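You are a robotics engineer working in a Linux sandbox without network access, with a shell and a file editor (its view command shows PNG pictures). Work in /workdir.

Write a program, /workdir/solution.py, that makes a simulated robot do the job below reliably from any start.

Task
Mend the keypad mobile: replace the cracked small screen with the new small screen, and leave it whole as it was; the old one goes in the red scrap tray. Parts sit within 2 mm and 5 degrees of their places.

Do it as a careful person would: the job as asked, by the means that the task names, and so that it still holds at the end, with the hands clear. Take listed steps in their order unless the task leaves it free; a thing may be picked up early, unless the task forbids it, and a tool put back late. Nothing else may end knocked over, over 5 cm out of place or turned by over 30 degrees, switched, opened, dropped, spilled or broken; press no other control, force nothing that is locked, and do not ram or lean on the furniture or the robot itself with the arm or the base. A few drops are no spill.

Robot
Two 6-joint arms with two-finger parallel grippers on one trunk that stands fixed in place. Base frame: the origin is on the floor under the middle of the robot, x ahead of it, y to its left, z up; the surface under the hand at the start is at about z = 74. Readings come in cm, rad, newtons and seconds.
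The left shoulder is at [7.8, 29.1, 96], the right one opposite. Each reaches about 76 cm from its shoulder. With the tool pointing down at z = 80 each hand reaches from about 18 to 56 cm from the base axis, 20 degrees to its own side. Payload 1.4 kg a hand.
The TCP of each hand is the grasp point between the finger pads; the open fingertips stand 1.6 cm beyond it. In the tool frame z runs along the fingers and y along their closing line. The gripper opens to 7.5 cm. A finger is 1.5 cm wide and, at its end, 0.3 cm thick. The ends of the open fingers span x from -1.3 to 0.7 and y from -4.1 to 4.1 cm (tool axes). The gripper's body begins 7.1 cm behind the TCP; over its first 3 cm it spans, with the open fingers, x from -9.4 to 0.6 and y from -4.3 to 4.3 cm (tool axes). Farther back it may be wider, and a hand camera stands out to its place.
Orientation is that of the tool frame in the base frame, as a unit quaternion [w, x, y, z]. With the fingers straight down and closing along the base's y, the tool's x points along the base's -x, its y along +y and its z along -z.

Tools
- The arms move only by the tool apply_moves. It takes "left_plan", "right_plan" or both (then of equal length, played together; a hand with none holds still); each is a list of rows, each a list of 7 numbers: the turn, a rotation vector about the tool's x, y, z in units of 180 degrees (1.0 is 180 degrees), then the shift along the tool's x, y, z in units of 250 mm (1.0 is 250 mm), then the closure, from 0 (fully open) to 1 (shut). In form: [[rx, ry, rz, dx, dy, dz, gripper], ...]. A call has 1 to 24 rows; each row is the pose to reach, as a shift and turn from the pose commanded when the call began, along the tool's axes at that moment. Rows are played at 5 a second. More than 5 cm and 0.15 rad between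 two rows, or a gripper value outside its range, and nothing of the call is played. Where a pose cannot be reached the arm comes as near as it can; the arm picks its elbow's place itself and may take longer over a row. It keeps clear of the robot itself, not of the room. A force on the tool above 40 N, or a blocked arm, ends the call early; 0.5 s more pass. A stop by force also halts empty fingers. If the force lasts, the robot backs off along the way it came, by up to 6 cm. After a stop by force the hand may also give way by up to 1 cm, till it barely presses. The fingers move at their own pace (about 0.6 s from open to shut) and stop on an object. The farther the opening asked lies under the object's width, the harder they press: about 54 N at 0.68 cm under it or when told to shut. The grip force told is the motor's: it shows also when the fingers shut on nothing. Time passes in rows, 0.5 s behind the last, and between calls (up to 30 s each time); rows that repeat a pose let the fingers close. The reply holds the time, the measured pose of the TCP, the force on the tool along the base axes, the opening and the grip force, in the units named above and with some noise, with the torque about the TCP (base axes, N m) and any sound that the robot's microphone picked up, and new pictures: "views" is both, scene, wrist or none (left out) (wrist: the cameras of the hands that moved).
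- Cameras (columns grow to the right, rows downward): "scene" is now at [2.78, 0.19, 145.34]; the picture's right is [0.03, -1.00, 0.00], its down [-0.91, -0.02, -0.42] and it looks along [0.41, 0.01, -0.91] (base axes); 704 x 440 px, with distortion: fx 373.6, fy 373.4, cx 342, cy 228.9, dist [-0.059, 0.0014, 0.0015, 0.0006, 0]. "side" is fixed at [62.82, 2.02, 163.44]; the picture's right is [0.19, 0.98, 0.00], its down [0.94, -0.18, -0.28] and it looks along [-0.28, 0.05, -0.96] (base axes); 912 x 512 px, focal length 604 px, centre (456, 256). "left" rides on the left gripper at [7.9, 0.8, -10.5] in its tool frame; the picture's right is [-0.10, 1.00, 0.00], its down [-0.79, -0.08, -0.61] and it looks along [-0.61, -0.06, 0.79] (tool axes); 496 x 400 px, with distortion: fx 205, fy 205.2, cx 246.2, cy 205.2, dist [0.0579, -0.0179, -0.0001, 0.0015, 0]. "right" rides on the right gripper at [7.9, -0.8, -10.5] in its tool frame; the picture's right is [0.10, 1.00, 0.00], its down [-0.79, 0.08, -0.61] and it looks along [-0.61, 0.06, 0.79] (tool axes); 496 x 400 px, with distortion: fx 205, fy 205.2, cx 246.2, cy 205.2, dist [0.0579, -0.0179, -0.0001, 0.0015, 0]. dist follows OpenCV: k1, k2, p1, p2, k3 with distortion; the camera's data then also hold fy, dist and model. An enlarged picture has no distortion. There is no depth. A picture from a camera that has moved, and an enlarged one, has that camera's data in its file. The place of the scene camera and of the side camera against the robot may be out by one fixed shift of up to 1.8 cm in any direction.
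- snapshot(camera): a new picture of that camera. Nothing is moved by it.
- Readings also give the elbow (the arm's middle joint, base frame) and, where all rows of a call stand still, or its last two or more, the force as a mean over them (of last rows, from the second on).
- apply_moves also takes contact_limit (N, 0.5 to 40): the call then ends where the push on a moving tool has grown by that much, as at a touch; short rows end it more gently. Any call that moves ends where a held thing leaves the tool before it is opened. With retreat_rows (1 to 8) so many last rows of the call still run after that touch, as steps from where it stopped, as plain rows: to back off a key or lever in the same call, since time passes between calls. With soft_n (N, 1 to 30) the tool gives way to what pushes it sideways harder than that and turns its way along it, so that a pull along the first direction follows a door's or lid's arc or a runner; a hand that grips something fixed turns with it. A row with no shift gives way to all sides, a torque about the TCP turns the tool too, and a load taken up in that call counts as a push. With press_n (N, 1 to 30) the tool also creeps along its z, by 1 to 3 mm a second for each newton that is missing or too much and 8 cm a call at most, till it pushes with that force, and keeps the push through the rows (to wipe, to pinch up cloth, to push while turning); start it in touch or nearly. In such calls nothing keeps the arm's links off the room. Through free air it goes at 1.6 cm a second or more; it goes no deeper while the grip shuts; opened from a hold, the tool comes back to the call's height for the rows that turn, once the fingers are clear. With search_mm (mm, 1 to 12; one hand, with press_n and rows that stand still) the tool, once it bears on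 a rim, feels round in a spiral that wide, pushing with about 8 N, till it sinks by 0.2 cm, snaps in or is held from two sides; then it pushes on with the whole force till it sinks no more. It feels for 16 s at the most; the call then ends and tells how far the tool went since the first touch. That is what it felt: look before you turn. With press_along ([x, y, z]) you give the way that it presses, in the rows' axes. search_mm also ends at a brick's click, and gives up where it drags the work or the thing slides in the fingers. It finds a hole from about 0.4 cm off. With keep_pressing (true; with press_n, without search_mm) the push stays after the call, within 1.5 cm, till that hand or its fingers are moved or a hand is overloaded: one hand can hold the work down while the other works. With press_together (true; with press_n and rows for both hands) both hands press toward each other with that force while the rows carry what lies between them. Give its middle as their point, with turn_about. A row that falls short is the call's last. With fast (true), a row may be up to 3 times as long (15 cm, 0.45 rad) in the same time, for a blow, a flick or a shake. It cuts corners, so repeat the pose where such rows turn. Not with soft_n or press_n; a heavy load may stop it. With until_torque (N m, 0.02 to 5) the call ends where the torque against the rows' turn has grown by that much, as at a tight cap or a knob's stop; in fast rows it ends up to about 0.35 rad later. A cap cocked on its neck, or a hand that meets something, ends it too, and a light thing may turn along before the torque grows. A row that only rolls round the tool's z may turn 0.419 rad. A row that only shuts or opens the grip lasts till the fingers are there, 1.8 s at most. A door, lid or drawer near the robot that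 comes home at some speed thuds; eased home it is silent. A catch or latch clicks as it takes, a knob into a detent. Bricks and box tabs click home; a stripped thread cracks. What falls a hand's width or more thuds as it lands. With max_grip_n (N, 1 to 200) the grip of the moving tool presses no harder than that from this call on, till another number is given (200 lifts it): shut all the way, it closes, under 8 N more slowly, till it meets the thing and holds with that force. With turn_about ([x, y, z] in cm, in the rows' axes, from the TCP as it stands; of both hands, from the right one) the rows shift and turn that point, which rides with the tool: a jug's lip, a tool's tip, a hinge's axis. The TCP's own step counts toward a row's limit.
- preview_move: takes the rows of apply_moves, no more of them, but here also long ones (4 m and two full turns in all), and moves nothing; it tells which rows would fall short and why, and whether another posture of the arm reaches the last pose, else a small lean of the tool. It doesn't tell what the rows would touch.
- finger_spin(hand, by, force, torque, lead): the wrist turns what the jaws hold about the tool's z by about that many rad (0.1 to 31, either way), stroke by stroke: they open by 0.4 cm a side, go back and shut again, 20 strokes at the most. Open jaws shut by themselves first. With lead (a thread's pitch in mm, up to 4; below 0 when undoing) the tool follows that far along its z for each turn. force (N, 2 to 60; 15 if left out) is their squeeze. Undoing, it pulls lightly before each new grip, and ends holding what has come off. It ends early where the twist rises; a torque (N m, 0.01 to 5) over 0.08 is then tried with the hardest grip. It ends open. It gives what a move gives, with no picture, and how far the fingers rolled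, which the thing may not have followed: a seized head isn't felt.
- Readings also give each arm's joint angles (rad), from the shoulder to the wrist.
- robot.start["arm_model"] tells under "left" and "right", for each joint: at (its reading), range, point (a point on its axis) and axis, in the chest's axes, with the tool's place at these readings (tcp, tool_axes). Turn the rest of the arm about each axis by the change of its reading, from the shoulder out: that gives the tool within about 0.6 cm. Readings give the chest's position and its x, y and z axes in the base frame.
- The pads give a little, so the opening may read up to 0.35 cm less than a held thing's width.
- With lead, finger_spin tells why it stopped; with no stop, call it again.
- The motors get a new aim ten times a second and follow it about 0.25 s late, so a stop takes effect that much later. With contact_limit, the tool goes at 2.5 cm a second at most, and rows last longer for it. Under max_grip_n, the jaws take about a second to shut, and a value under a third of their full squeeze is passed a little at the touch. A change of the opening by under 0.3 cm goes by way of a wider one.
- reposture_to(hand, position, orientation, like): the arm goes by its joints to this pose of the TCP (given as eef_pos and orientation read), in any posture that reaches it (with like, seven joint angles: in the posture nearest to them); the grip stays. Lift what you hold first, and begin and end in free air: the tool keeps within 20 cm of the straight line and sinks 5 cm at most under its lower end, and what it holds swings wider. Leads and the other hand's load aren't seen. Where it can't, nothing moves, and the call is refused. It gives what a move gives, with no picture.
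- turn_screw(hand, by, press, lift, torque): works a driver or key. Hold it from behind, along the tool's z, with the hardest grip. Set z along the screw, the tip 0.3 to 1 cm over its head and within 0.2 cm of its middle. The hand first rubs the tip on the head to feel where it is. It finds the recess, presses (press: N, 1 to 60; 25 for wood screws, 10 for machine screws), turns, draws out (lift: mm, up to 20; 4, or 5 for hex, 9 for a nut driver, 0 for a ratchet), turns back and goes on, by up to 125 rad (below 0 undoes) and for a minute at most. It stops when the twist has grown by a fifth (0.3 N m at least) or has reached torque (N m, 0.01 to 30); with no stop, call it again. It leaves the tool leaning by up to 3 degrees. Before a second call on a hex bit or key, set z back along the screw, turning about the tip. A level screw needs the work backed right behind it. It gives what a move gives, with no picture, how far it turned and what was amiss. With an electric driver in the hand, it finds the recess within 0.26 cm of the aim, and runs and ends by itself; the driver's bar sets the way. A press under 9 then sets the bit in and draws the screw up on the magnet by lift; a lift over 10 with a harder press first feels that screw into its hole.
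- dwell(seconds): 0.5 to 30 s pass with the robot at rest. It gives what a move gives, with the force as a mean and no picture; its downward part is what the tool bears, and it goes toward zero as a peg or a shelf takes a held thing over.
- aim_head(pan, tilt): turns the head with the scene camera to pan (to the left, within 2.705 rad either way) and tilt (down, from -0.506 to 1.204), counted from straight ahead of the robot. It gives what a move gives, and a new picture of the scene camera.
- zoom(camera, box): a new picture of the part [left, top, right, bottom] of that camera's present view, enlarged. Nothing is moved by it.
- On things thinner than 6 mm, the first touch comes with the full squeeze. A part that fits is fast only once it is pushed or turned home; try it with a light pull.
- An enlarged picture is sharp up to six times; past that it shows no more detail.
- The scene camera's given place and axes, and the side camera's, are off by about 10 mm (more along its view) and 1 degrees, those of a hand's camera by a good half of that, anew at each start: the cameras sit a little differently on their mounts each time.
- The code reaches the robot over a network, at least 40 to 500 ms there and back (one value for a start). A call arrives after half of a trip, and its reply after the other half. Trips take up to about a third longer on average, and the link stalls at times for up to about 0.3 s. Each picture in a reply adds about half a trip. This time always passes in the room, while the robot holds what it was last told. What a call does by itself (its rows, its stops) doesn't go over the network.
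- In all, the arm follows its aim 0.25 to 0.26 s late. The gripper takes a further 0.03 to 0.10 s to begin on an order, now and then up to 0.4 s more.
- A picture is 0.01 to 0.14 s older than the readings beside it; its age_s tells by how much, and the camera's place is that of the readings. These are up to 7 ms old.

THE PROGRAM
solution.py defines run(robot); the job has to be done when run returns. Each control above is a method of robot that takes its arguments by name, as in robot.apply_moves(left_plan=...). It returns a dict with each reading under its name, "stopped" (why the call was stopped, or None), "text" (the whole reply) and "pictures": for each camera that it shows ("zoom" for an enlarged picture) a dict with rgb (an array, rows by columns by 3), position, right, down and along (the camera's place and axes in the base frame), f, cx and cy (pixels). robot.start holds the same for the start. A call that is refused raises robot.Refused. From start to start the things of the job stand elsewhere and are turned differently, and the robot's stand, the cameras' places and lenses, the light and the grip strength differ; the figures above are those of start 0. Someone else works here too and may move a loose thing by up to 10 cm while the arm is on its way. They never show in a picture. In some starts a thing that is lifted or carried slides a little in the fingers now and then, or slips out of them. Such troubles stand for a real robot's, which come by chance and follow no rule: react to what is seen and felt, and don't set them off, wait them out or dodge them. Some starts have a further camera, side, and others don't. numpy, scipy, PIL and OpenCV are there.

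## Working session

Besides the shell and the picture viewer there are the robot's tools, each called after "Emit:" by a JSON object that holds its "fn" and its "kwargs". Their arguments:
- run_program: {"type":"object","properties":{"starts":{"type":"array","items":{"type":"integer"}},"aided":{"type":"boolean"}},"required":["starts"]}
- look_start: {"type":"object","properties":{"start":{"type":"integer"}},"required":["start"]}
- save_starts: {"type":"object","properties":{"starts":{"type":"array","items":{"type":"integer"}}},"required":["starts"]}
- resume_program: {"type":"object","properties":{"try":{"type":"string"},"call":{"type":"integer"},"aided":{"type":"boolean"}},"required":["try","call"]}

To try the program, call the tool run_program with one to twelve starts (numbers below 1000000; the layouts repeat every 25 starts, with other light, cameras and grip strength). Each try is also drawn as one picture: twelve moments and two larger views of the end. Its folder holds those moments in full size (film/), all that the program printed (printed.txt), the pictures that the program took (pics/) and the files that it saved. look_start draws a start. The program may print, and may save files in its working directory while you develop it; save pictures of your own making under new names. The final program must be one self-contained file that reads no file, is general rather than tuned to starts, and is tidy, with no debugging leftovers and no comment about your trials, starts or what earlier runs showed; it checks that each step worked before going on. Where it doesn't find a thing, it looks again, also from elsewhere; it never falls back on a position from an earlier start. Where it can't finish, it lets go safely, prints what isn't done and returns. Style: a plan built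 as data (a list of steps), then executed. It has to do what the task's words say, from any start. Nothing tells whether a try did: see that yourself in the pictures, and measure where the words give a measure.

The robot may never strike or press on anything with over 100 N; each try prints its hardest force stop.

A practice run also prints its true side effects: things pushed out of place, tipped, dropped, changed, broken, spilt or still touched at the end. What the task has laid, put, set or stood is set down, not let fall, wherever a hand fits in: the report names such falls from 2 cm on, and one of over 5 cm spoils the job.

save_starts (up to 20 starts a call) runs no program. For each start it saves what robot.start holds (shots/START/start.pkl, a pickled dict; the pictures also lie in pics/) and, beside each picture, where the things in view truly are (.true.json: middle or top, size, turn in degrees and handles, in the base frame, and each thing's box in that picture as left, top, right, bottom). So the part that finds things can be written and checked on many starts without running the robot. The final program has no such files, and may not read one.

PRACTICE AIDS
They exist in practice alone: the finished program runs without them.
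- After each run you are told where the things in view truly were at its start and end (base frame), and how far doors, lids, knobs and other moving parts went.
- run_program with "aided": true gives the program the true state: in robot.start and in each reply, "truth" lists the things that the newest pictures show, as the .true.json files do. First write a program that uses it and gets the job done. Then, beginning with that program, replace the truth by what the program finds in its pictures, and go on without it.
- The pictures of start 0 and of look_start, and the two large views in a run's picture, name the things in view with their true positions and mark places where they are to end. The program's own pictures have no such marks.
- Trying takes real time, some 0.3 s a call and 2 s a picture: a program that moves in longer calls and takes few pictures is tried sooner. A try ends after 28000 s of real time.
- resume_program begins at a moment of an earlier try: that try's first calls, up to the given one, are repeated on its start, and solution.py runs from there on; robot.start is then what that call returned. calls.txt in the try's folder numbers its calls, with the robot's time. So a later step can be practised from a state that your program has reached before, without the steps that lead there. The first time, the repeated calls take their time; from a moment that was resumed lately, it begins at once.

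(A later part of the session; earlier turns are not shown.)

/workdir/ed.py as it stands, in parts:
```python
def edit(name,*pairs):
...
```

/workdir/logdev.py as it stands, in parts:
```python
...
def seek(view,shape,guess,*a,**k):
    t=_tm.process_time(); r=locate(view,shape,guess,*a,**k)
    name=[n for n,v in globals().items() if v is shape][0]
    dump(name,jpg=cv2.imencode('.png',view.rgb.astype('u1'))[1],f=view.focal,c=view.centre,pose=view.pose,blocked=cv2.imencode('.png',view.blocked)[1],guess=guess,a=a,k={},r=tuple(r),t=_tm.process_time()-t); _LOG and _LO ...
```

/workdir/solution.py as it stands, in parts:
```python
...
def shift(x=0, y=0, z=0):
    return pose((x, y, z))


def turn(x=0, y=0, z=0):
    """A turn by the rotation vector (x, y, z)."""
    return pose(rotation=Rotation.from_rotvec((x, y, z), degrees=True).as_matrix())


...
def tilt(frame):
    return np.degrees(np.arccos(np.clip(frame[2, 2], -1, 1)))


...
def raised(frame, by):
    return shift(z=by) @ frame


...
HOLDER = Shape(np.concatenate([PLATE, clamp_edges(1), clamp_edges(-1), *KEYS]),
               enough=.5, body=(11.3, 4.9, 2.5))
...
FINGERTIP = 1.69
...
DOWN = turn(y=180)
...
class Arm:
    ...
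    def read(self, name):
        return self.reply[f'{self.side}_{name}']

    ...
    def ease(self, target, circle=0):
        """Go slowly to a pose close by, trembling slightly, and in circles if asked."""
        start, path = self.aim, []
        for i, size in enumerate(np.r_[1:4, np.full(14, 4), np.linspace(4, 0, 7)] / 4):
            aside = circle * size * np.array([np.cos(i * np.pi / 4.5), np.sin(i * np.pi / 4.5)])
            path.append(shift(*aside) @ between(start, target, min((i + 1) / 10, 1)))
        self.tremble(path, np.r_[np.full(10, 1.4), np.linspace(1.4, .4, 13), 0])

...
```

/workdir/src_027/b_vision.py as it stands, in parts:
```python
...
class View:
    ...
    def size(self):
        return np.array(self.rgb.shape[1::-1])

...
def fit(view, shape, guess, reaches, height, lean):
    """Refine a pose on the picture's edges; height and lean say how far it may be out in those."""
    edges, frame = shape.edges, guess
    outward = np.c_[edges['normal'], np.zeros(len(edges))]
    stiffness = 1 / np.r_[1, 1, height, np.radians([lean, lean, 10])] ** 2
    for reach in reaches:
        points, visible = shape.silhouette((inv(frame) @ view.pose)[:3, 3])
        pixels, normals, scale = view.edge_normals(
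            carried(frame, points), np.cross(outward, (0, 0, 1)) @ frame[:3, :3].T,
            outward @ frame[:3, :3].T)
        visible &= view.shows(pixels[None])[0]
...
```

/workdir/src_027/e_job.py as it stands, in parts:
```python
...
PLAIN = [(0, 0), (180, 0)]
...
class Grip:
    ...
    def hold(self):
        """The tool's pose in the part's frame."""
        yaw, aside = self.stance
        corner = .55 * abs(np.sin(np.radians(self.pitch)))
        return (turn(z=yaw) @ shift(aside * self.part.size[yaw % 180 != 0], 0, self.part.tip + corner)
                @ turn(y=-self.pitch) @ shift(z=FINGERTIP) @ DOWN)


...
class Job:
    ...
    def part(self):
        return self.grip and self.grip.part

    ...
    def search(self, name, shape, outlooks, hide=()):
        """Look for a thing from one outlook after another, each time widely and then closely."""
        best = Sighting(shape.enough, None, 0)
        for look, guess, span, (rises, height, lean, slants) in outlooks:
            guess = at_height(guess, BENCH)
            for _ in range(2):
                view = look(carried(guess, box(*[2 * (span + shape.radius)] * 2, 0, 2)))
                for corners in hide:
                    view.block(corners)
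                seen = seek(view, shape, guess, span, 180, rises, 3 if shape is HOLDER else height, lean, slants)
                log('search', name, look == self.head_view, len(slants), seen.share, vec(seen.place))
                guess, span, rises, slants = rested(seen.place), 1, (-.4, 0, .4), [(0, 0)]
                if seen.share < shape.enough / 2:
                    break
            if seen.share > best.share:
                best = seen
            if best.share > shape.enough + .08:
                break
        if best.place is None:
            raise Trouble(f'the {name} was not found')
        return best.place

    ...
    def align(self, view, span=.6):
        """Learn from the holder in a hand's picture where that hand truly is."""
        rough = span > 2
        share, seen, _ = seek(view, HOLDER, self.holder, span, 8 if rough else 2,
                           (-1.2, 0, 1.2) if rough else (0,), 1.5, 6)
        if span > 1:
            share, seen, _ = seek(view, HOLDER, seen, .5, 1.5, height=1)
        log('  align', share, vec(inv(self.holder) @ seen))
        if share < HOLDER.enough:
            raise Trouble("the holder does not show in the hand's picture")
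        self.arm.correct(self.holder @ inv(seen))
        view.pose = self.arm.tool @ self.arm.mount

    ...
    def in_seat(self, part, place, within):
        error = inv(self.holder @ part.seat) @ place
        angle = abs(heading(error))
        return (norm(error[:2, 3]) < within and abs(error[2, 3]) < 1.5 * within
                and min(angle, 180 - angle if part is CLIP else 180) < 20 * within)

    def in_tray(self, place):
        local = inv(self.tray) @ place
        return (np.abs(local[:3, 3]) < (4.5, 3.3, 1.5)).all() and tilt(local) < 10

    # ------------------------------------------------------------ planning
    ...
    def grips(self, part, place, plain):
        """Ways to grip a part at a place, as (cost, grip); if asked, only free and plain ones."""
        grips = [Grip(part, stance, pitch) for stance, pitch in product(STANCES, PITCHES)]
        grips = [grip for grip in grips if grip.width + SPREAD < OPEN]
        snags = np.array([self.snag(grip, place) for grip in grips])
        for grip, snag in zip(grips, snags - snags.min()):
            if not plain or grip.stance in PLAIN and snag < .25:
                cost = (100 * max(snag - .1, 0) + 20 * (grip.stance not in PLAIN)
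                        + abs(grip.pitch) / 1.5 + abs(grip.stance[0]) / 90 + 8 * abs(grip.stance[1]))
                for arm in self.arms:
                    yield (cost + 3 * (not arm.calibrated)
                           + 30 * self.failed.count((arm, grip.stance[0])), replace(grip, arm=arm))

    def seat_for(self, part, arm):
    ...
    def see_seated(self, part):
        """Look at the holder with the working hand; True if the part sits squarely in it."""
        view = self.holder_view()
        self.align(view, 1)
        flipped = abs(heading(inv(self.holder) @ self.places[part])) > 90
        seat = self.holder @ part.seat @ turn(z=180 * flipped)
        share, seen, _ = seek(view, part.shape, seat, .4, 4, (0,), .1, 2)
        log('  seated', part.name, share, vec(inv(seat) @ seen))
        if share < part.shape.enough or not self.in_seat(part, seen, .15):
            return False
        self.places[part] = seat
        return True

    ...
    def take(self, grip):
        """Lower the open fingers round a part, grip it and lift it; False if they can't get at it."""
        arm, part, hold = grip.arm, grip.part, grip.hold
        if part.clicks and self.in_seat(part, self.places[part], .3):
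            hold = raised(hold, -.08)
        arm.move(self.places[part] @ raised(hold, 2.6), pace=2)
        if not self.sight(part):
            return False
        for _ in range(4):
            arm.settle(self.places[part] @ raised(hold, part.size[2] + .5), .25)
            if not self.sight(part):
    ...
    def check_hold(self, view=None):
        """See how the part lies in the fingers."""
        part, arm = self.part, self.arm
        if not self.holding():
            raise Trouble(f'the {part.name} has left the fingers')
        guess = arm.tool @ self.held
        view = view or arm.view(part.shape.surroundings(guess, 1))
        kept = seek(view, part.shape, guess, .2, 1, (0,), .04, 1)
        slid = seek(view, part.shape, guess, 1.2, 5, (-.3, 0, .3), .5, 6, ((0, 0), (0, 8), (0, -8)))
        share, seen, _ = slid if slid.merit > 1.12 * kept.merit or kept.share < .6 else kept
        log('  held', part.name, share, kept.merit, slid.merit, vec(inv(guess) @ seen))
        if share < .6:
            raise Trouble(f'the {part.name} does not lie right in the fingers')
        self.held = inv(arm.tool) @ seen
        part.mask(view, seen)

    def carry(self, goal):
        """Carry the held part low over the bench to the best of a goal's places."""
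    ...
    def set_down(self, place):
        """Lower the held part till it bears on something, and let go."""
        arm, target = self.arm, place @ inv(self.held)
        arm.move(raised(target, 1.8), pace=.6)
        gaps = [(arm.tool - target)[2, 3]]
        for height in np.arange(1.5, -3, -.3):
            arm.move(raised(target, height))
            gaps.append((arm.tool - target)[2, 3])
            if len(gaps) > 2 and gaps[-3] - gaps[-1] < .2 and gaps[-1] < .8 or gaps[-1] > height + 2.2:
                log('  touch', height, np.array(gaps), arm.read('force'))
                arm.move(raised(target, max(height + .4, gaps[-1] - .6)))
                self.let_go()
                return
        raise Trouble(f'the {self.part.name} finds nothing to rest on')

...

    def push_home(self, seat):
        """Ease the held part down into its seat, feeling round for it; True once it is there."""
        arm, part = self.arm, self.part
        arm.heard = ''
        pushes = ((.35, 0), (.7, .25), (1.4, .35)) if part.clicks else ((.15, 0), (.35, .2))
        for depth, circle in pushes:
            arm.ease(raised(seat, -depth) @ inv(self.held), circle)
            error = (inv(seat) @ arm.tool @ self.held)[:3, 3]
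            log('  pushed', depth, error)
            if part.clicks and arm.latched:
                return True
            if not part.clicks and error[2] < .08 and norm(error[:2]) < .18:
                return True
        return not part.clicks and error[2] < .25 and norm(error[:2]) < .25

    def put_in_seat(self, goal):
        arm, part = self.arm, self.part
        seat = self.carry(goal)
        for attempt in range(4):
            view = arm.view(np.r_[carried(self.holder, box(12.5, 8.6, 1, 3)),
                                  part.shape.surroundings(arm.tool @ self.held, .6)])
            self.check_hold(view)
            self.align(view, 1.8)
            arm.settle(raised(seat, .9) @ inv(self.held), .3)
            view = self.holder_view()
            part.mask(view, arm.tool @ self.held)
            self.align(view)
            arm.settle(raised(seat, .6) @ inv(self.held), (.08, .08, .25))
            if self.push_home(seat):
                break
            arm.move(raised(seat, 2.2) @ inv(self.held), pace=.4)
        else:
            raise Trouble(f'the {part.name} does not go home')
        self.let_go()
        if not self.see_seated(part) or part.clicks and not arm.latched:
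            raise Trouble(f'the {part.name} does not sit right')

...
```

```bash
cd /workdir && for s in 400 401 402 403 404 405 406 407 408 409; do echo "--- $s"; grep -E "pushed|ease|heard|TROUBLE|seated|====.*(put in|click)" runs/027_start$s/log.txt | awk '/put in the new/{f=1} f' | sed 's/\[ /[/g; s/ \]/]/g' | cut -c1-110 | grep -v "^ease"; done
```

```text
--- 400
==== put in the new screen
pushed 0.15 [0.06 -0.1 0.19]
pushed 0.35 [0.12 -0.11 0.18]
#66 seated new screen 0.93 [-0.01 0.01 -0.07 0.59 0.07 0.04]
==== click on the screen clip
pushed 0.35 [0.06 -0.05 0.2]
pushed 0.7 [-0.11 -0.09 -0.08]
pushed 1.4 [-0.05 -0.08 -0.09]
pushed 0.35 [0.06 -0.2 0.04]
pushed 0.7 [0.07 -0.2 -0.1]
pushed 1.4 [0.05 -0.21 -0.13]
pushed 0.35 [0.06 -0.16 -0.07]
pushed 0.7 [0.08 -0.2 -0.09]
pushed 1.4 [0.03 -0.23 -0.13]
pushed 0.35 [0.07 -0.18 -0.13]
heard snap
pushed 0.7 [0.15 -0.06 -0.24]
heard pop
#95 seated screen clip 0.68 [-0.02 -0.02 0.08 -0.44 -0.43 -0.59]
TROUBLE the screen clip does not sit right
#108 seated screen clip 0.72 [-0.02 -0.02 0.09 -0.31 -0.25 -0.54]
#111 seated screen clip 0.65 [-0.03 -0.02 0.08 -0.44 -0.28 -0.69]
pushed 0.35 [0.06 -0.18 0.26]
pushed 0.7 [0.06 -0.2 0.23]
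pushed 1.4 [-0.03 -0.22 0.19]
pushed 0.35 [0.05 -0.04 -0.18]
pushed 0.7 [0.04 -0.08 -0.19]
heard snap
pushed 1.4 [-0.02 -0.05 -0.39]
#126 seated screen clip 0.81 [-0.04 0. 0.02 0.31 -0.04 0.91]
==== click on the front cover
TROUBLE stopped in row 2 (left hand): the held thing left the tool; the commanded pose is now the measured one
heard snap
pushed 0.35 [0.04 0.01 -0.01]
#146 seated front cover 0.98 [0.01 -0.01 -0.02 0.09 -0.06 -0.11]
--- 401
==== put in the new screen
pushed 0.15 [0.06 -0.05 0.1]
pushed 0.35 [0.06 -0.13 0.08]
#64 seated new screen 0.99 [0. -0.01 -0.06 0.27 -0.21 -0.04]
==== click on the screen clip
heard snap
pushed 0.35 [0.05 -0. -0.06]
#78 seated screen clip 0.93 [-0.01 -0. 0.02 0.14 -0.11 -0.16]
==== click on the front cover
pushed 0.35 [-0.07 -0.09 0.04]
heard snap
pushed 0.7 [-0.11 -0.05 -0.1]
#92 seated front cover 0.99 [0. -0. -0.01 -0.03 0.04 0.04]
--- 402
==== put in the new screen
pushed 0.15 [0.02 -0.03 0.04]
#64 seated new screen 0.99 [0.04 -0.04 -0.03 0.32 0.02 0.1]
==== click on the screen clip
heard snap
pushed 0.35 [0.04 -0.01 -0.14]
#78 seated screen clip 0.83 [-0.02 0. 0.02 0.1 0.05 -0.15]
==== click on the front cover
heard snap
pushed 0.35 [-0.08 -0.04 -0.03]
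#92 seated front cover 0.99 [0.01 -0.01 -0.01 0.06 -0.08 0.11]
--- 403
==== put in the new screen
pushed 0.15 [-0. -0.07 0.1]
pushed 0.35 [-0.01 -0.06 0.08]
#65 seated new screen 1.0 [0.05 -0. -0.03 0.23 0.04 0.22]
==== click on the screen clip
heard snap
pushed 0.35 [0.06 0. -0.07]
#79 seated screen clip 0.96 [-0.02 -0. 0.02 0.01 0.01 -0.46]
==== click on the front cover
pushed 0.35 [-0.05 -0.06 0.08]
heard snap
pushed 0.7 [-0.09 -0.04 -0.07]
#93 seated front cover 0.99 [0.01 -0. -0.01 0.04 -0.07 -0.]
--- 404
==== put in the new screen
pushed 0.15 [0.01 -0.06 0.04]
#68 seated new screen 1.0 [0.05 -0.01 -0.04 0.21 0.02 0.38]
==== click on the screen clip
heard snap
pushed 0.35 [-0.06 -0.03 -0.14]
#82 seated screen clip 0.96 [-0. -0. 0. 0.16 -0.19 0.32]
==== click on the front cover
pushed 0.35 [-0.01 -0.04 0.1]
heard snap
pushed 0.7 [-0.05 -0.03 -0.08]
#96 seated front cover 0.99 [0. -0.01 -0. 0.05 0. -0.14]
--- 405
==== put in the new screen
pushed 0.15 [0.06 -0.1 0.08]
#92 seated new screen 0.98 [0. 0.01 -0.02 0. -0.17 -0.22]
==== click on the screen clip
heard snap
pushed 0.35 [-0.05 0.01 -0.13]
#113 seated screen clip 0.96 [0.01 -0. 0.03 0.1 -0.2 0.02]
==== click on the front cover
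pushed 0.35 [-0.03 -0.04 0.08]
heard snap
pushed 0.7 [0.02 0.01 -0.1]
#127 seated front cover 0.98 [0.01 0. 0.02 0.03 -0.22 0.05]
--- 406
==== put in the new screen
pushed 0.15 [0.04 -0.06 0.09]
pushed 0.35 [0.07 -0.1 0.09]
#64 seated new screen 0.97 [0.03 0.01 -0.07 0.28 -0.01 0.64]
==== click on the screen clip
heard snap
pushed 0.35 [-0.02 -0.07 0.01]
#78 seated screen clip 0.88 [-0.01 0. 0.02 -0.02 -0.07 -0.54]
==== click on the front cover
pushed 0.35 [0.04 -0.04 0.07]
heard snap
pushed 0.7 [0.01 0.01 -0.05]
#106 seated front cover 0.97 [-0. 0. 0.01 -0.02 -0.13 0.06]
--- 407
==== put in the new screen
pushed 0.15 [0.15 0.06 0.23]
pushed 0.35 [0.17 0.05 0.22]
#64 seated new screen 0.95 [0. 0.02 -0.01 0.03 0.05 -0.23]
==== click on the screen clip
pushed 0.35 [0.15 0.08 -0.02]
pushed 0.7 [0.14 0.06 -0.15]
pushed 1.4 [0.18 0.06 -0.18]
pushed 0.35 [0.11 0.05 -0.11]
pushed 0.7 [0.21 0.09 -0.12]
pushed 1.4 [0.23 0.02 -0.17]
pushed 0.35 [0.08 0.11 -0.02]
pushed 0.7 [0.21 0.07 -0.13]
pushed 1.4 [0.16 0.01 -0.18]
pushed 0.35 [0.13 0.06 -0.1]
pushed 0.7 [0.23 0.07 -0.11]
pushed 1.4 [0.28 0.04 -0.11]
TROUBLE the screen clip does not go home
heard snap
pushed 0.35 [0.11 -0.04 -0.12]
#111 seated screen clip 0.87 [-0.02 -0.01 0.03 -0. 0.09 0.08]
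==== click on the front cover
heard snap
pushed 0.35 [-0.01 0.01 -0.01]
#132 seated front cover 0.98 [-0. -0. 0.01 0.05 0.11 0.11]
--- 408
==== put in the new screen
pushed 0.15 [-0.03 0.02 0.01]
#66 seated new screen 1.0 [0.05 -0.03 -0.03 0.1 -0.06 -0.1]
==== click on the screen clip
heard snap
pushed 0.35 [-0.01 0.04 -0.07]
#80 seated screen clip 0.9 [-0.03 0. 0.03 0.01 0.07 -0.1]
==== click on the front cover
pushed 0.35 [-0.02 -0. 0.06]
heard snap
pushed 0.7 [-0.07 0.05 -0.06]
#94 seated front cover 0.98 [-0. -0.01 0.01 0.18 0.18 -0.03]
--- 409
==== put in the new screen
pushed 0.15 [0.03 -0.02 0.15]
pushed 0.35 [0.13 -0.04 0.11]
#68 seated new screen 0.91 [-0.02 -0.04 -0.02 0.12 0.1 0.26]
==== click on the screen clip
heard snap
pushed 0.35 [0.02 -0.02 -0.06]
#82 seated screen clip 0.92 [-0.01 -0. 0.01 0.15 -0.14 -0.09]
==== click on the front cover
heard snap
pushed 0.35 [0.01 0.09 -0.03]
#103 seated front cover 0.96 [-0.01 -0.01 0.02 0.11 0.16 0.14]
```

```bash
cd /workdir && python3 - <<'EOF'
exec(open('/workdir/ed.py').read())
edit('e_job.py',
'''        return (turn(z=yaw) @ shift(aside * self.part.size[yaw % 180 != 0], 0, self.part.tip + corner)
                @ turn(y=-self.pitch) @ shift(z=FINGERTIP) @ DOWN)
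''','''        tips = shift(aside * self.part.size[yaw % 180 != 0], 0, self.part.tip + corner)
        return turn(z=yaw) @ tips @ turn(y=-self.pitch) @ shift(z=FINGERTIP) @ DOWN
''',
'''                seen = seek(view, shape, guess, span, 180, rises, 3 if shape is HOLDER else height, lean, slants)
''','''                seen = seek(view, shape, guess, span, 180, rises,
                              3 if shape is HOLDER else height, lean, slants)
''',
'''                           (-1.2, 0, 1.2) if rough else (0,), 1.5, 6)
''','''                                (-1.2, 0, 1.2) if rough else (0,), 1.5, 6)
''',
'''        return (np.abs(local[:3, 3]) < (4.5, 3.3, 1.5)).all() and tilt(local) < 10
''','''        return (np.abs(local[:2, 3]) < (4.5, 3.3)).all() and tilt(local) < 10
''',
'''                cost = (100 * max(snag - .1, 0) + 20 * (grip.stance not in PLAIN)
                        + abs(grip.pitch) / 1.5 + abs(grip.stance[0]) / 90 + 8 * abs(grip.stance[1]))
                for arm in self.arms:
                    yield (cost + 3 * (not arm.calibrated)
                           + 30 * self.failed.count((arm, grip.stance[0])), replace(grip, arm=arm))
''','''                yaw, aside = grip.stance
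                cost = (100 * max(snag - .1, 0) + 20 * (grip.stance not in PLAIN)
                        + abs(grip.pitch) / 1.5 + abs(yaw) / 90 + 8 * abs(aside))
                for arm in self.arms:
                    yield (cost + 3 * (not arm.calibrated) + 30 * self.failed.count((arm, yaw)),
                           replace(grip, arm=arm))
''',
'''        if share < part.shape.enough or not self.in_seat(part, seen, .15):
''','''        if share < part.shape.enough or not self.in_seat(part, seen, .13) or tilt(seen) > 1.6:
''',
'''        """Lower the open fingers round a part, grip it and lift it; False if they can't get at it."""
''','''        """Lower the fingers round a part, grip it and lift it; False if they can't get at it."""
''',
'''        slid = seek(view, part.shape, guess, 1.2, 5, (-.3, 0, .3), .5, 6, ((0, 0), (0, 8), (0, -8)))
''','''        slid = seek(view, part.shape, guess, 1.2, 5, (-.3, 0, .3), .5, 6,
                      ((0, 0), (0, 8), (0, -8)))
''',
'''            if len(gaps) > 2 and gaps[-3] - gaps[-1] < .2 and gaps[-1] < .8 or gaps[-1] > height + 2.2:
''','''            stalled = len(gaps) > 2 and gaps[-3] - gaps[-1] < .2
            if stalled and gaps[-1] < .8 or gaps[-1] > height + 2.2:
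''',
'''    def push_home(self, seat):
        """Ease the held part down into its seat, feeling round for it; True once it is there."""
''','''    def push_home(self, seat, trail):
        """Ease the held part down into its seat, feeling round for it; True once it is there.
        The arm is aimed off by trail, which is how far it has been seen to stray sideways."""
''',
'''            arm.ease(raised(seat, -depth) @ inv(self.held), circle)
''','''            arm.ease(shift(*-trail, -depth) @ seat @ inv(self.held), circle)
''',
'''        seat = self.carry(goal)
        for attempt in range(4):
''','''        seat, trail = self.carry(goal), np.zeros(2)
        for _ in range(4):
''',
'''            if self.push_home(seat):
                break
''','''            if self.push_home(seat, trail):
                break
            trail = (trail + .8 * (arm.tool @ self.held - seat)[:2, 3]).clip(-.25, .25)
''')
edit('b_vision.py',
'''    """Refine a pose on the picture's edges; height and lean say how far it may be out in those."""
''','''    """Refine a pose on the picture's edges, given how far it may be out in height and lean."""
''')
EOF
python3 make.py final && awk 'length>100{print FILENAME": "FNR": "length}' solution.py; python3 -m pyflakes solution.py 2>/dev/null; python3 make.py dev few.py
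```

```text
solution.py: 1218: 101
```

Emit:
{"fn": "run_program", "kwargs": {"starts": [410,411,412,413,414,415,416,417]}}

```text
start 410: the program ran to its end; ended at 382 s after 194 calls; force stops 0; side effects: none; picture: runs/028_start410/film.png
truly, at the start (base frame, cm): keypad middle [47.2, 4.0, 76.2], turned -45.0 degrees; new small screen middle [33.0, 8.9, 75.2], turned -44.0 degrees; front cover middle [49.0, 5.9, 76.0], turned -45.0 degrees; cracked small screen middle [50.8, 7.7, 76.0], turned -45.0 degrees; scrap top [58.2, -3.3, 74.4], turned -45.0 degrees; earpiece middle [26.2, 20.6, 75.2], turned -42.0 degrees; vibration motor middle [22.7, 17.0, 75.2], turned -48.0 degrees; charging port board middle [29.9, 24.3, 75.2], turned -48.0 degrees; parts mat middle [39.1, 15.2, 74.5], turned -44.0 degrees; fingerprint sensor plate middle [33.6, 27.9, 75.0], turned -47.0 degrees; parts mat middle [27.1, 27.1, 74.5], turned -45.0 degrees; loudspeaker middle [21.3, 27.2, 75.2], turned -42.0 degrees; slotted speaker mesh middle [17.3, 23.3, 75.1], turned -45.0 degrees; twin camera middle [25.2, 31.2, 75.3], turned -49.0 degrees; small main board middle [37.4, 31.7, 75.2], turned -43.0 degrees; compact battery middle [30.5, 36.4, 75.3], turned -47.0 degrees
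truly, at the end (base frame, cm): keypad middle [47.2, 4.0, 76.2], turned -45.0 degrees; new small screen middle [50.9, 7.7, 76.0], turned -45.0 degrees; screen clip middle [50.8, 7.7, 76.1], turned -45.0 degrees; front cover middle [49.0, 5.9, 76.0], turned -45.0 degrees; cracked small screen middle [56.6, -2.8, 74.6], turned -45.0 degrees; scrap top [57.9, -3.1, 74.4], turned -46.0 degrees; compact battery middle [30.5, 36.4, 75.3], turned -47.0 degrees; twin camera middle [25.2, 31.2, 75.3], turned -49.0 degrees; fingerprint sensor plate middle [33.6, 27.9, 75.0], turned -47.0 degrees; small main board middle [37.4, 31.7, 75.2], turned -43.0 degrees; parts mat middle [27.1, 27.1, 74.5], turned -45.0 degrees; loudspeaker middle [21.3, 27.2, 75.2], turned -42.0 degrees; charging port board middle [29.9, 24.3, 75.2], turned -48.0 degrees; earpiece middle [26.2, 20.6, 75.2], turned -42.0 degrees; slotted speaker mesh middle [17.3, 23.3, 75.1], turned -45.0 degrees; vibration motor middle [22.7, 17.0, 75.2], turned -48.0 degrees

start 411: the program ran to its end; ended at 572 s after 223 calls; force stops 0; side effects: none; picture: runs/028_start411/film.png
truly, at the start (base frame, cm): keypad middle [47.2, 4.0, 76.2], turned -45.0 degrees; new small screen middle [35.2, 11.1, 75.2], turned -46.0 degrees; front cover middle [49.0, 5.9, 76.0], turned -45.0 degrees; cracked small screen middle [50.8, 7.7, 76.0], turned -45.0 degrees; scrap top [58.2, -3.3, 74.4], turned -45.0 degrees; earpiece middle [26.2, 20.6, 75.2], turned -42.0 degrees; vibration motor middle [22.7, 17.0, 75.2], turned -48.0 degrees; charging port board middle [29.9, 24.3, 75.2], turned -48.0 degrees; fingerprint sensor plate middle [33.6, 27.9, 75.0], turned -47.0 degrees; loudspeaker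 middle [21.3, 27.2, 75.2], turned -42.0 degrees; parts mat middle [27.1, 27.1, 74.5], turned -45.0 degrees; slotted speaker mesh middle [17.3, 23.3, 75.1], turned -45.0 degrees; parts mat middle [41.5, 17.2, 74.5], turned -46.0 degrees; twin camera middle [25.2, 31.2, 75.3], turned -49.0 degrees; small main board middle [37.4, 31.7, 75.2], turned -43.0 degrees; compact battery middle [30.5, 36.4, 75.3], turned -47.0 degrees
truly, at the end (base frame, cm): keypad middle [47.2, 4.0, 76.2], turned -45.0 degrees; new small screen middle [50.8, 7.7, 76.0], turned -45.0 degrees; screen clip middle [50.8, 7.7, 76.1], turned -45.0 degrees; front cover middle [49.0, 5.9, 76.0], turned -45.0 degrees; cracked small screen middle [56.8, -2.8, 74.6], turned -25.0 degrees; scrap top [58.2, -3.3, 74.4], turned -45.0 degrees; twin camera middle [25.2, 31.2, 75.3], turned -49.0 degrees; compact battery middle [30.5, 36.4, 75.3], turned -47.0 degrees; loudspeaker middle [21.3, 27.2, 75.2], turned -42.0 degrees; parts mat middle [27.1, 27.1, 74.5], turned -45.0 degrees; fingerprint sensor plate middle [33.6, 27.9, 75.0], turned -47.0 degrees; charging port board middle [29.9, 24.3, 75.2], turned -48.0 degrees; small main board middle [37.4, 31.7, 75.2], turned -43.0 degrees; earpiece middle [26.2, 20.6, 75.2], turned -42.0 degrees; slotted speaker mesh middle [17.3, 23.3, 75.1], turned -45.0 degrees; vibration motor middle [22.7, 17.0, 75.2], turned -48.0 degrees

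start 412: the program ran to its end; ended at 531 s after 241 calls; force stops 0; side effects: none; picture: runs/028_start412/film.png
truly, at the start (base frame, cm): keypad middle [43.6, 0.5, 76.2], turned -45.0 degrees; new small screen middle [29.1, 5.4, 75.2], turned -43.0 degrees; front cover middle [45.5, 2.3, 76.0], turned -45.0 degrees; cracked small screen middle [47.3, 4.2, 76.0], turned -45.0 degrees; scrap top [54.7, -6.9, 74.4], turned -45.0 degrees; charging port board middle [26.4, 20.7, 75.2], turned -48.0 degrees; parts mat middle [35.0, 11.9, 74.5], turned -43.0 degrees; earpiece middle [22.7, 17.0, 75.2], turned -42.0 degrees; fingerprint sensor plate middle [30.1, 24.4, 75.0], turned -47.0 degrees; vibration motor middle [19.2, 13.5, 75.2], turned -48.0 degrees; parts mat middle [23.6, 23.5, 74.5], turned -45.0 degrees; small main board middle [33.9, 28.2, 75.2], turned -43.0 degrees; loudspeaker middle [17.8, 23.7, 75.2], turned -42.0 degrees; twin camera middle [21.7, 27.6, 75.3], turned -49.0 degrees; compact battery middle [26.9, 32.9, 75.3], turned -47.0 degrees; red scrap tray middle [54.7, -6.9, 75.1], turned -45.0 degrees
truly, at the end (base frame, cm): keypad middle [43.6, 0.5, 76.2], turned -45.0 degrees; new small screen middle [47.3, 4.1, 76.0], turned -45.0 degrees; screen clip middle [47.3, 4.2, 76.1], turned -45.0 degrees; front cover middle [45.5, 2.3, 76.0], turned -45.0 degrees; cracked small screen middle [53.7, -6.4, 74.6], turned -45.0 degrees; scrap top [54.6, -6.8, 74.4], turned -45.0 degrees; compact battery middle [26.9, 32.9, 75.3], turned -47.0 degrees; small main board middle [33.9, 28.2, 75.2], turned -43.0 degrees; twin camera middle [21.7, 27.6, 75.3], turned -49.0 degrees; fingerprint sensor plate middle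 [30.1, 24.4, 75.0], turned -47.0 degrees; parts mat middle [23.6, 23.5, 74.5], turned -45.0 degrees; charging port board middle [26.4, 20.7, 75.2], turned -48.0 degrees; leaflet middle [33.0, 57.0, 87.3], turned -45.0 degrees; loudspeaker middle [17.8, 23.7, 75.2], turned -42.0 degrees; earpiece middle [22.7, 17.0, 75.2], turned -42.0 degrees; vibration motor middle [19.2, 13.5, 75.2], turned -48.0 degrees
Trouble: the screen clip does not sit right

start 413: the program ran to its end; ended at 1096 s after 399 calls; force stops 0; side effects: none; picture: runs/028_start413/film.png
truly, at the start (base frame, cm): keypad middle [43.6, 0.5, 76.2], turned -45.0 degrees; new small screen middle [29.4, 6.4, 75.2], turned -51.0 degrees; front cover middle [45.5, 2.3, 76.0], turned -45.0 degrees; cracked small screen middle [47.3, 4.2, 76.0], turned -45.0 degrees; scrap top [54.7, -6.9, 74.4], turned -45.0 degrees; charging port board middle [26.4, 20.7, 75.2], turned -48.0 degrees; earpiece middle [22.7, 17.0, 75.2], turned -42.0 degrees; parts mat middle [36.2, 12.0, 74.5], turned -51.0 degrees; fingerprint sensor plate middle [30.1, 24.4, 75.0], turned -47.0 degrees; vibration motor middle [19.2, 13.5, 75.2], turned -48.0 degrees; parts mat middle [23.6, 23.5, 74.5], turned -45.0 degrees; small main board middle [33.9, 28.2, 75.2], turned -43.0 degrees; loudspeaker middle [17.8, 23.7, 75.2], turned -42.0 degrees; twin camera middle [21.7, 27.6, 75.3], turned -49.0 degrees; compact battery middle [26.9, 32.9, 75.3], turned -47.0 degrees; red scrap tray middle [54.7, -6.9, 75.1], turned -45.0 degrees
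truly, at the end (base frame, cm): keypad middle [43.6, 0.5, 76.2], turned -45.0 degrees; new small screen middle [47.3, 4.2, 76.0], turned -46.0 degrees; screen clip middle [47.3, 4.2, 76.1], turned -46.0 degrees; front cover middle [45.5, 2.3, 76.0], turned -45.0 degrees; cracked small screen middle [53.1, -6.2, 74.6], turned -25.0 degrees; scrap top [54.2, -6.6, 74.4], turned -45.0 degrees; compact battery middle [26.9, 32.9, 75.3], turned -47.0 degrees; twin camera middle [21.7, 27.6, 75.3], turned -49.0 degrees; small main board middle [33.9, 28.2, 75.2], turned -43.0 degrees; fingerprint sensor plate middle [30.1, 24.4, 75.0], turned -47.0 degrees; parts mat middle [23.6, 23.5, 74.5], turned -45.0 degrees; charging port board middle [26.4, 20.7, 75.2], turned -48.0 degrees; loudspeaker middle [17.8, 23.7, 75.2], turned -42.0 degrees; earpiece middle [22.7, 17.0, 75.2], turned -42.0 degrees; leaflet middle [33.0, 57.0, 87.3], turned -45.0 degrees; vibration motor middle [19.2, 13.5, 75.2], turned -48.0 degrees
Trouble: stopped in row 15 (left hand): the held thing left the tool; the commanded pose is now the measured one
Trouble: the new screen does not stay put

start 414: the program ran to its end; ended at 540 s after 244 calls; force stops 0; side effects: none; picture: runs/028_start414/film.png
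truly, at the start (base frame, cm): keypad middle [41.2, -0.5, 76.2], turned -90.0 degrees; new small screen middle [32.0, 13.6, 75.2], turned -90.0 degrees; front cover middle [43.8, -0.5, 76.0], turned -90.0 degrees; cracked small screen middle [46.4, -0.5, 76.0], turned -90.0 degrees; scrap top [43.8, -13.5, 74.4], turned -90.0 degrees; parts mat middle [40.8, 13.7, 74.5], turned -90.0 degrees; vibration motor middle [33.1, 26.0, 75.2], turned -93.0 degrees; earpiece middle [38.1, 26.0, 75.2], turned -87.0 degrees; charging port board middle [43.3, 26.0, 75.2], turned -93.0 degrees; fingerprint sensor plate middle [48.5, 26.0, 75.0], turned -92.0 degrees; slotted speaker mesh middle [33.7, 34.2, 75.1], turned -90.0 degrees; parts mat middle [43.3, 30.0, 74.5], turned -90.0 degrees; loudspeaker middle [39.3, 34.2, 75.2], turned -87.0 degrees; twin camera middle [44.9, 34.2, 75.3], turned -94.0 degrees; red scrap tray middle [43.8, -13.5, 75.1], turned -90.0 degrees; small main board middle [53.9, 26.0, 75.2], turned -88.0 degrees
truly, at the end (base frame, cm): keypad middle [41.2, -0.5, 76.2], turned -90.0 degrees; new small screen middle [46.4, -0.5, 76.0], turned -90.0 degrees; screen clip middle [46.4, -0.5, 76.1], turned -90.0 degrees; front cover middle [43.8, -0.5, 76.0], turned -90.0 degrees; cracked small screen middle [42.2, -14.0, 74.6], turned -89.0 degrees; scrap top [43.8, -13.3, 74.4], turned -90.0 degrees; slotted speaker mesh middle [33.7, 34.2, 75.1], turned -90.0 degrees; vibration motor middle [33.1, 26.0, 75.2], turned -93.0 degrees; loudspeaker middle [39.3, 34.2, 75.2], turned -87.0 degrees; earpiece middle [38.1, 26.0, 75.2], turned -87.0 degrees; twin camera middle [44.9, 34.2, 75.3], turned -94.0 degrees; charging port board middle [43.3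, 26.0, 75.2], turned -93.0 degrees; parts mat middle [43.3, 30.0, 74.5], turned -90.0 degrees; fingerprint sensor plate middle [48.5, 26.0, 75.0], turned -92.0 degrees; compact battery middle [52.3, 34.2, 75.3], turned -92.0 degrees; parts mat middle [40.8, 13.7, 74.5], turned -90.0 degrees
Trouble: stopped in row 2 (left hand): the held thing left the tool; the commanded pose is now the measured one

start 415: the program ran to its end; ended at 590 s after 249 calls; force stops 0; side effects: none; picture: runs/028_start415/film.png
truly, at the start (base frame, cm): keypad middle [43.6, 7.6, 76.2], turned -45.0 degrees; new small screen middle [26.4, 6.6, 75.2], turned -40.0 degrees; front cover middle [45.5, 9.4, 76.0], turned -45.0 degrees; cracked small screen middle [47.3, 11.2, 76.0], turned -45.0 degrees; scrap top [54.7, 0.2, 74.4], turned -45.0 degrees; charging port board middle [26.4, 27.8, 75.2], turned -48.0 degrees; fingerprint sensor plate middle [30.1, 31.5, 75.0], turned -47.0 degrees; earpiece middle [22.7, 24.1, 75.2], turned -42.0 degrees; small main board middle [33.9, 35.3, 75.2], turned -43.0 degrees; parts mat middle [23.6, 30.6, 74.5], turned -45.0 degrees; vibration motor middle [19.2, 20.6, 75.2], turned -48.0 degrees; parts mat middle [32.0, 13.3, 74.5], turned -40.0 degrees; twin camera middle [21.7, 34.7, 75.3], turned -49.0 degrees; loudspeaker middle [17.8, 30.8, 75.2], turned -42.0 degrees; compact battery middle [26.9, 39.9, 75.3], turned -47.0 degrees; red scrap tray middle [54.7, 0.2, 75.1], turned -45.0 degrees
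truly, at the end (base frame, cm): keypad middle [43.6, 7.6, 76.2], turned -45.0 degrees; new small screen middle [47.3, 11.2, 76.0], turned -45.0 degrees; screen clip middle [47.3, 11.2, 76.1], turned -46.0 degrees; front cover middle [45.5, 9.4, 76.0], turned -45.0 degrees; cracked small screen middle [53.1, 0.5, 74.6], turned -25.0 degrees; scrap top [54.5, 0.3, 74.4], turned -45.0 degrees; fingerprint sensor plate middle [30.1, 31.5, 75.0], turned -47.0 degrees; compact battery middle [26.9, 39.9, 75.3], turned -47.0 degrees; twin camera middle [21.7, 34.7, 75.3], turned -49.0 degrees; charging port board middle [26.4, 27.8, 75.2], turned -48.0 degrees; small main board middle [33.9, 35.3, 75.2], turned -43.0 degrees; parts mat middle [23.6, 30.6, 74.5], turned -45.0 degrees; loudspeaker middle [17.8, 30.8, 75.2], turned -42.0 degrees; earpiece middle [22.7, 24.1, 75.2], turned -42.0 degrees; vibration motor middle [19.2, 20.6, 75.2], turned -48.0 degrees; parts mat middle [32.0, 13.3, 74.5], turned -40.0 degrees
Trouble: the new screen does not sit right
Trouble: stopped in row 3 (left hand): the held thing left the tool; the commanded pose is now the measured one

start 416: the program ran to its end; ended at 756 s after 296 calls; force stops 0; side effects: none; picture: runs/028_start416/film.png
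truly, at the start (base frame, cm): keypad middle [36.6, 7.6, 76.2], turned -45.0 degrees; new small screen middle [22.7, 13.9, 75.2], turned -51.0 degrees; front cover middle [38.4, 9.4, 76.0], turned -45.0 degrees; cracked small screen middle [40.2, 11.2, 76.0], turned -45.0 degrees; scrap top [47.6, 0.2, 74.4], turned -45.0 degrees; small main board middle [26.8, 35.3, 75.2], turned -43.0 degrees; parts mat middle [29.5, 19.4, 74.5], turned -51.0 degrees; fingerprint sensor plate middle [23.0, 31.5, 75.0], turned -47.0 degrees; charging port board middle [19.3, 27.8, 75.2], turned -48.0 degrees; earpiece middle [15.6, 24.1, 75.2], turned -42.0 degrees; parts mat middle [16.5, 30.6, 74.5], turned -45.0 degrees; compact battery middle [19.9, 39.9, 75.3], turned -47.0 degrees; red scrap tray middle [47.6, 0.2, 75.1], turned -45.0 degrees; leaflet middle [67.1, 20.0, 87.3], turned -39.0 degrees; leaflet middle [25.9, 64.1, 87.3], turned -45.0 degrees
truly, at the end (base frame, cm): keypad middle [36.6, 7.6, 76.2], turned -45.0 degrees; new small screen middle [40.3, 11.2, 76.0], turned -45.0 degrees; screen clip middle [40.2, 11.2, 76.1], turned -45.0 degrees; front cover middle [38.4, 9.4, 76.0], turned -45.0 degrees; cracked small screen middle [46.6, 0.2, 74.6], turned -45.0 degrees; scrap top [47.6, 0.2, 74.4], turned -45.0 degrees; small main board middle [26.8, 35.3, 75.2], turned -43.0 degrees; fingerprint sensor plate middle [23.0, 31.5, 75.0], turned -47.0 degrees; charging port board middle [19.3, 27.8, 75.2], turned -48.0 degrees; compact battery middle [19.9, 39.9, 75.3], turned -47.0 degrees; parts mat middle [16.5, 30.6, 74.5], turned -45.0 degrees; parts mat middle [29.5, 19.4, 74.5], turned -51.0 degrees; leaflet middle [25.9, 64.1, 87.3], turned -45.0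 degrees
Trouble: the screen clip does not go home
Trouble: stopped in row 3 (left hand): the held thing left the tool; the commanded pose is now the measured one

start 417: the program ran to its end; ended at 487 s after 233 calls; force stops 1, the hardest at 40 N; side effects: none; picture: runs/028_start417/film.png
truly, at the start (base frame, cm): keypad middle [43.6, 0.5, 76.2], turned -45.0 degrees; new small screen middle [28.2, 4.8, 75.2], turned -42.0 degrees; front cover middle [45.5, 2.3, 76.0], turned -45.0 degrees; cracked small screen middle [47.3, 4.2, 76.0], turned -45.0 degrees; scrap top [54.7, -6.9, 74.4], turned -45.0 degrees; fingerprint sensor plate middle [30.1, 24.4, 75.0], turned -47.0 degrees; charging port board middle [26.4, 20.7, 75.2], turned -48.0 degrees; parts mat middle [34.1, 11.3, 74.5], turned -42.0 degrees; small main board middle [33.9, 28.2, 75.2], turned -43.0 degrees; earpiece middle [22.7, 17.0, 75.2], turned -42.0 degrees; parts mat middle [23.6, 23.5, 74.5], turned -45.0 degrees; twin camera middle [21.7, 27.6, 75.3], turned -49.0 degrees; compact battery middle [26.9, 32.9, 75.3], turned -47.0 degrees; vibration motor middle [19.2, 13.5, 75.2], turned -48.0 degrees; loudspeaker middle [17.8, 23.7, 75.2], turned -42.0 degrees; red scrap tray middle [54.7, -6.9, 75.1], turned -45.0 degrees
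truly, at the end (base frame, cm): keypad middle [43.6, 0.5, 76.2], turned -45.0 degrees; new small screen middle [47.3, 4.1, 76.0], turned -45.0 degrees; screen clip middle [47.3, 4.2, 76.1], turned -45.0 degrees; front cover middle [45.5, 2.3, 76.0], turned -45.0 degrees; cracked small screen middle [54.5, -5.9, 74.6], turned -44.0 degrees; scrap top [55.4, -7.4, 74.4], turned -43.0 degrees; compact battery middle [26.9, 32.9, 75.3], turned -47.0 degrees; twin camera middle [21.7, 27.6, 75.3], turned -49.0 degrees; small main board middle [33.9, 28.2, 75.2], turned -43.0 degrees; fingerprint sensor plate middle [30.1, 24.4, 75.0], turned -47.0 degrees; parts mat middle [23.6, 23.5, 74.5], turned -45.0 degrees; charging port board middle [26.4, 20.7, 75.2], turned -48.0 degrees; loudspeaker middle [17.8, 23.7, 75.2], turned -42.0 degrees; earpiece middle [22.7, 17.0, 75.2], turned -42.0 degrees; leaflet middle [33.0, 57.0, 87.3], turned -45.0 degrees; vibration motor middle [19.2, 13.5, 75.2], turned -48.0 degrees
Trouble: stopped in row 2 (left hand): the force on the tool passed its limit at 40 N (the readings are from after the stop); the commanded pose is now the measured one
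Trouble: stopped in row 9 (left hand): the held thing left the tool; the commanded pose is now the measured one
```

```bash
cd /workdir && for s in 412 413 414 415 416 417; do echo "--- $s"; grep -n -B9 -A3 "TROUBLE" runs/028_start$s/log.txt | sed 's/\[ /[/g; s/ \]/]/g' | cut -c1-150; done
```

```text
--- 412
114-pushed 0.35 [0.05 -0.08 -0.04]
115-ease [0.08 -0.02 0.64] [0.9, 0.6, 2.6]
116-pushed 0.7 [0.03 -0.07 -0.06]
117-heard snap
118-ease [-0.01 -0.03 1.26] [0.0, -0.1, 4.7]
119-pushed 1.4 [-0.04 -0.02 -0.14]
120-heard pop
121-#79 align 0.96 [-0.06 0.02 -0. 0.01 -0.08 -0.09]
122-#80 seated screen clip 0.8 [-0.03 0.04 0. 0.08 0. 0.06]
123:TROUBLE the screen clip does not sit right
124-#81 search mobile True 1 0.87 [44.8 2.35 72.78 0.16 -0.55 45.31]
125-#82 search mobile True 1 0.81 [44.86 2.31 72.66 0.1 -0.31 45.31]
126-#83 search scrap tray True 1 0.99 [53.66 -6.8 73.8 -0.38 0.45 -134.41]
--- 413
79-#52 #53 see new screen 1.0 [-0.14 0.11 -0.21 0.61 1.2 0.08]
80-#54 see new screen 1.0 [-0.04 -0.11 0.01 -0.05 -0.02 -0.03]
81-settle [-0. 0.07 0.03]
82-#55 see new screen 1.0 [0.07 0.01 0.02 -0.06 -0.17 -0.08]
83-settle [-0.04 0.03 0.01]
84-shut -0.08 15.0 [-0.01 -0.05 0.01] [-0. 0.05 -0.01]
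85-lift 2.2 1.93 [-0.7, 0.5, -0.6] 3.32
86-#56 #57 held new screen 0.94 0.73 0.76 [-0.02 0.06 0.04 2.07 -0.34 -0.26]
87-carry [48.41 5.71 75.8 0. 0. 45.92]
88:TROUBLE stopped in row 15 (left hand): the held thing left the tool; the commanded pose is now the measured one
89-#58 search mobile True 1 0.8 [45.76 3.62 75.9 -0.81 -0.48 45.72]
90-#59 search mobile True 1 0.8 [45.5 3.52 76.22 0.1 -0.59 45.96]
91-#60 search scrap tray True 1 0.99 [56.05 -5.29 73.81 0.4 0.37 46.43]
--
196-settle [-0. -0.1 -0.15]
197-settle [-0.02 0.05 0.03]
198-shut -0.05 14.5 [-0.03 -0.02 0.05] [-0.04 0.03 -0.04]
199-lift 2.2 1.69 [-0.3, -1.4, 0.4] 4.35
200-#107 #108 held new screen 0.87 0.7 0.71 [0.04 0.04 0.01 -0.37 -0.25 0.11]
201-carry [44. -9. 74. 0. 0. 42.19]
202-#109 #110 held new screen 0.87 0.71 0.71 [-0. 0.01 0.01 -0.04 0.17 -0.03]
203-touch -1.2 [1.97 1.7 1.36 1.19 0.79 0.64 0.26 -0.01 -0.34 -0.3 -0.35] [-2.5, -1.0, 3.2]
204-#111 #112 see new screen 0.98 [0.06 -0. -0.05 0.35 -1.24 0.04]
205:TROUBLE the new screen does not stay put
206-#113 search mobile True 1 0.77 [45.52 4.06 75.77 -1.12 -0.49 45.69]
207-#114 search mobile True 1 0.83 [45.08 3.96 76.33 -0.14 -0.34 45.91]
208-#115 search scrap tray True 1 0.99 [55.78 -4.69 73.69 -0.68 0.43 -133.79]
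--- 414
94-settle [-0.02 0.07 -0.04]
95-#67 align 0.94 [0.08 0.05 0.08 0.11 -0.09 0.06]
96-settle [-0.09 0.05 -0.04]
97-settle [-0.08 0.01 -0.19]
98-settle [0.06 -0.04 0.1]
99-ease [0.05 -0.05 0.26] [0.2, 0.2, 2.0]
100-pushed 0.15 [0.06 -0.05 0.11]
101-ease [0.09 -0.08 0.46] [0.0, 0.8, 1.6]
102-pushed 0.35 [0.1 -0.09 0.11]
103:TROUBLE stopped in row 2 (left hand): the held thing left the tool; the commanded pose is now the measured one
104-#68 search mobile True 1 0.77 [42.36 -0.08 74.65 -0.35 -0.05 0.13]
105-#69 search mobile True 1 0.85 [42.33 -0.14 74.68 -0.56 0.7 0.03]
106-#70 search scrap tray True 1 0.98 [42.99 -13.02 73.72 0.27 0.54 0.2]
--- 415
81-settle [-0.02 0.05 -0.05]
82-#63 align 0.97 [-0.04 -0.1 0.05 -0.15 -0.11 0.02]
83-settle [0.04 0. -0.01]
84-ease [0.14 -0. 0.26] [-0.2, 0.0, 1.4]
85-pushed 0.15 [0.11 -0.11 0.11]
86-ease [0.17 -0. 0.46] [0.5, 0.9, 1.3]
87-pushed 0.35 [0.13 -0.13 0.11]
88-#64 align 0.98 [-0.09 -0. -0.03 0.12 0.09 -0.17]
89-#65 seated new screen 0.97 [0.25 -0.03 0.04 0.08 -2.1 -1.33]
90:TROUBLE the new screen does not sit right
91-#66 search mobile True 1 0.84 [46.04 9.28 72.7 0.26 -0.74 43.89]
92-#67 search mobile True 1 0.87 [45.95 9.21 72.79 0.35 -0.76 44.08]
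93-#68 search scrap tray True 1 1.0 [54.57 -0.14 73.68 0.63 0.21 44.31]
--
149-pushed 0.35 [0.11 0.05 -0.04]
150-ease [0. -0.01 0.66] [-1.3, 1.4, 3.4]
151-pushed 0.7 [-0. -0.02 -0.05]
152-heard snap
153-ease [0. 0.05 1.23] [1.9, -0.1, 6.0]
154-pushed 1.4 [0.03 0.03 -0.17]
155-#104 align 0.95 [0.06 0.21 0.18 0.24 0.25 0.05]
156-#105 seated screen clip 0.85 [-0.03 -0. 0.02 0.17 -0.07 -0.48]
157-==== click on the front cover
158:TROUBLE stopped in row 3 (left hand): the held thing left the tool; the commanded pose is now the measured one
159-#106 search mobile True 1 0.82 [46.54 8.84 73.12 0.07 -0.49 43.87]
160-#107 search mobile True 1 0.89 [46.62 8.84 72.88 -0.13 -0.92 44.07]
161-#108 search scrap tray True 1 1.0 [55.34 -0.56 73.64 0.59 0.22 44.39]
--- 416
147-settle [0.06 0. -0.06]
148-#93 align 0.97 [-0.03 -0.02 -0.04 0.03 -0.01 -0.06]
149-settle [-0.03 0.08 -0.1]
150-ease [0.17 -0.08 0.46] [0.5, -0.4, 1.2]
151-pushed 0.35 [0.08 -0.01 0.11]
152-ease [0.14 -0.1 0.78] [-0.1, 1.1, 4.2]
153-pushed 0.7 [0.04 -0.02 0.08]
154-ease [0.14 -0.16 1.42] [-1.6, 0.6, 7.7]
155-pushed 1.4 [-0. -0.06 0.02]
156:TROUBLE the screen clip does not go home
157-carry [38. -11. 74. 0. 0. 44.45]
158-touch -0.3 [2.16 1.78 1.42 1.16 0.95 0.61 0.54 0.5] [0.9, 0.2, 2.7]
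159-#94 search mobile True 1 0.83 [40.22 10.46 73.23 0. -0.37 44.04]
--
195-pushed 0.35 [0.1 -0.01 -0.14]
196-ease [0.08 0.04 0.54] [-2.1, 0.9, 1.7]
197-pushed 0.7 [0.11 0. -0.16]
198-heard snap
199-ease [0.03 -0.06 1.18] [-2.0, 0.6, 6.2]
200-pushed 1.4 [-0. -0.04 -0.22]
201-#117 align 0.97 [-0. 0.11 0.24 0.19 -0.04 -0.06]
202-#118 seated screen clip 0.89 [-0.02 -0. 0. 0.3 0.08 0.27]
203-==== click on the front cover
204:TROUBLE stopped in row 3 (left hand): the held thing left the tool; the commanded pose is now the measured one
205-#119 search mobile True 1 0.77 [40.42 10.05 73.23 -0.48 -0.11 43.96]
206-#120 search mobile True 1 0.86 [40.33 9.99 73.31 -0.12 -0.53 44.11]
207-#121 search scrap tray True 1 0.99 [49.53 0.57 73.49 -0.65 0.81 -135.84]
--- 417
59-settle [-0.02 0.01 0.]
60-shut -0.06 14.3 [-0. -0.02 0.] [0.09 0.02 -0.]
61-lift 2.2 1.81 [-1.8, 1.7, -1.0] 3.34
62-#43 #44 held cracked screen 0.94 0.73 0.73 [-0.05 0.03 -0.01 0.67 1.03 0.49]
63-carry [54.01 -7.45 75.08 -14.9 -5.36 64.65]
64-#45 tray 0.88 [0.44 0.49 0.42 0.55 -1.4 -0.61]
65-carry [54.04 -8.11 75.5 -14.94 -5.24 64.65]
66-#46 #47 held cracked screen 0.96 0.75 0.75 [-0. -0. 0.01 0.08 0.01 -0.05]
67-touch 0.3 [0.17 0.49 1.17 0.82 0.77 0.71] [4.2, -2.9, 2.4]
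68:TROUBLE stopped in row 2 (left hand): the force on the tool passed its limit at 40 N (the readings are from after the stop); the commanded pose is 
69-#48 search mobile True 1 0.87 [46.03 1.32 74.08 -0.27 -0.29 45.08]
70-#49 search mobile True 1 0.82 [46.07 1.26 73.97 -0.21 -0.1 45.1]
71-#50 search scrap tray True 1 0.98 [56.21 -8.48 73.99 -0.39 -0.31 -132.79]
--
107-#76 #77 see screen clip 0.9 [-0.86 -0.04 -0.07 1.59 3.17 0.39]
108-#78 see screen clip 0.78 [0.08 -0.23 0.11 -0.34 0.09 0.09]
109-settle [-0.05 0. -0.08]
110-#79 see screen clip 0.79 [0.01 0.03 -0.01 0.21 -0.07 -0.07]
111-settle [0.02 -0.05 0.06]
112-shut -0.07 24.8 [0.05 -0.04 0.06] [-0.01 0. -0.08]
113-lift 2.2 1.73 [-0.2, 0.0, -0.7] 3.68
114-#80 #81 held screen clip 0.84 0.44 0.44 [0.02 -0.06 0.01 0.28 -0.02 0.11]
115-carry [47.89 3.11 75.95 0. 0. 45.1]
116:TROUBLE stopped in row 9 (left hand): the held thing left the tool; the commanded pose is now the measured one
117-#82 search mobile True 1 0.86 [45.85 1.88 73.86 -0.3 0.07 44.98]
118-#83 search mobile True 1 0.83 [45.71 1.84 73.98 -0.08 0.28 45.04]
119-#84 search scrap tray True 1 0.99 [55.97 -7.91 73.84 -0.27 -0.05 -132.78]
```

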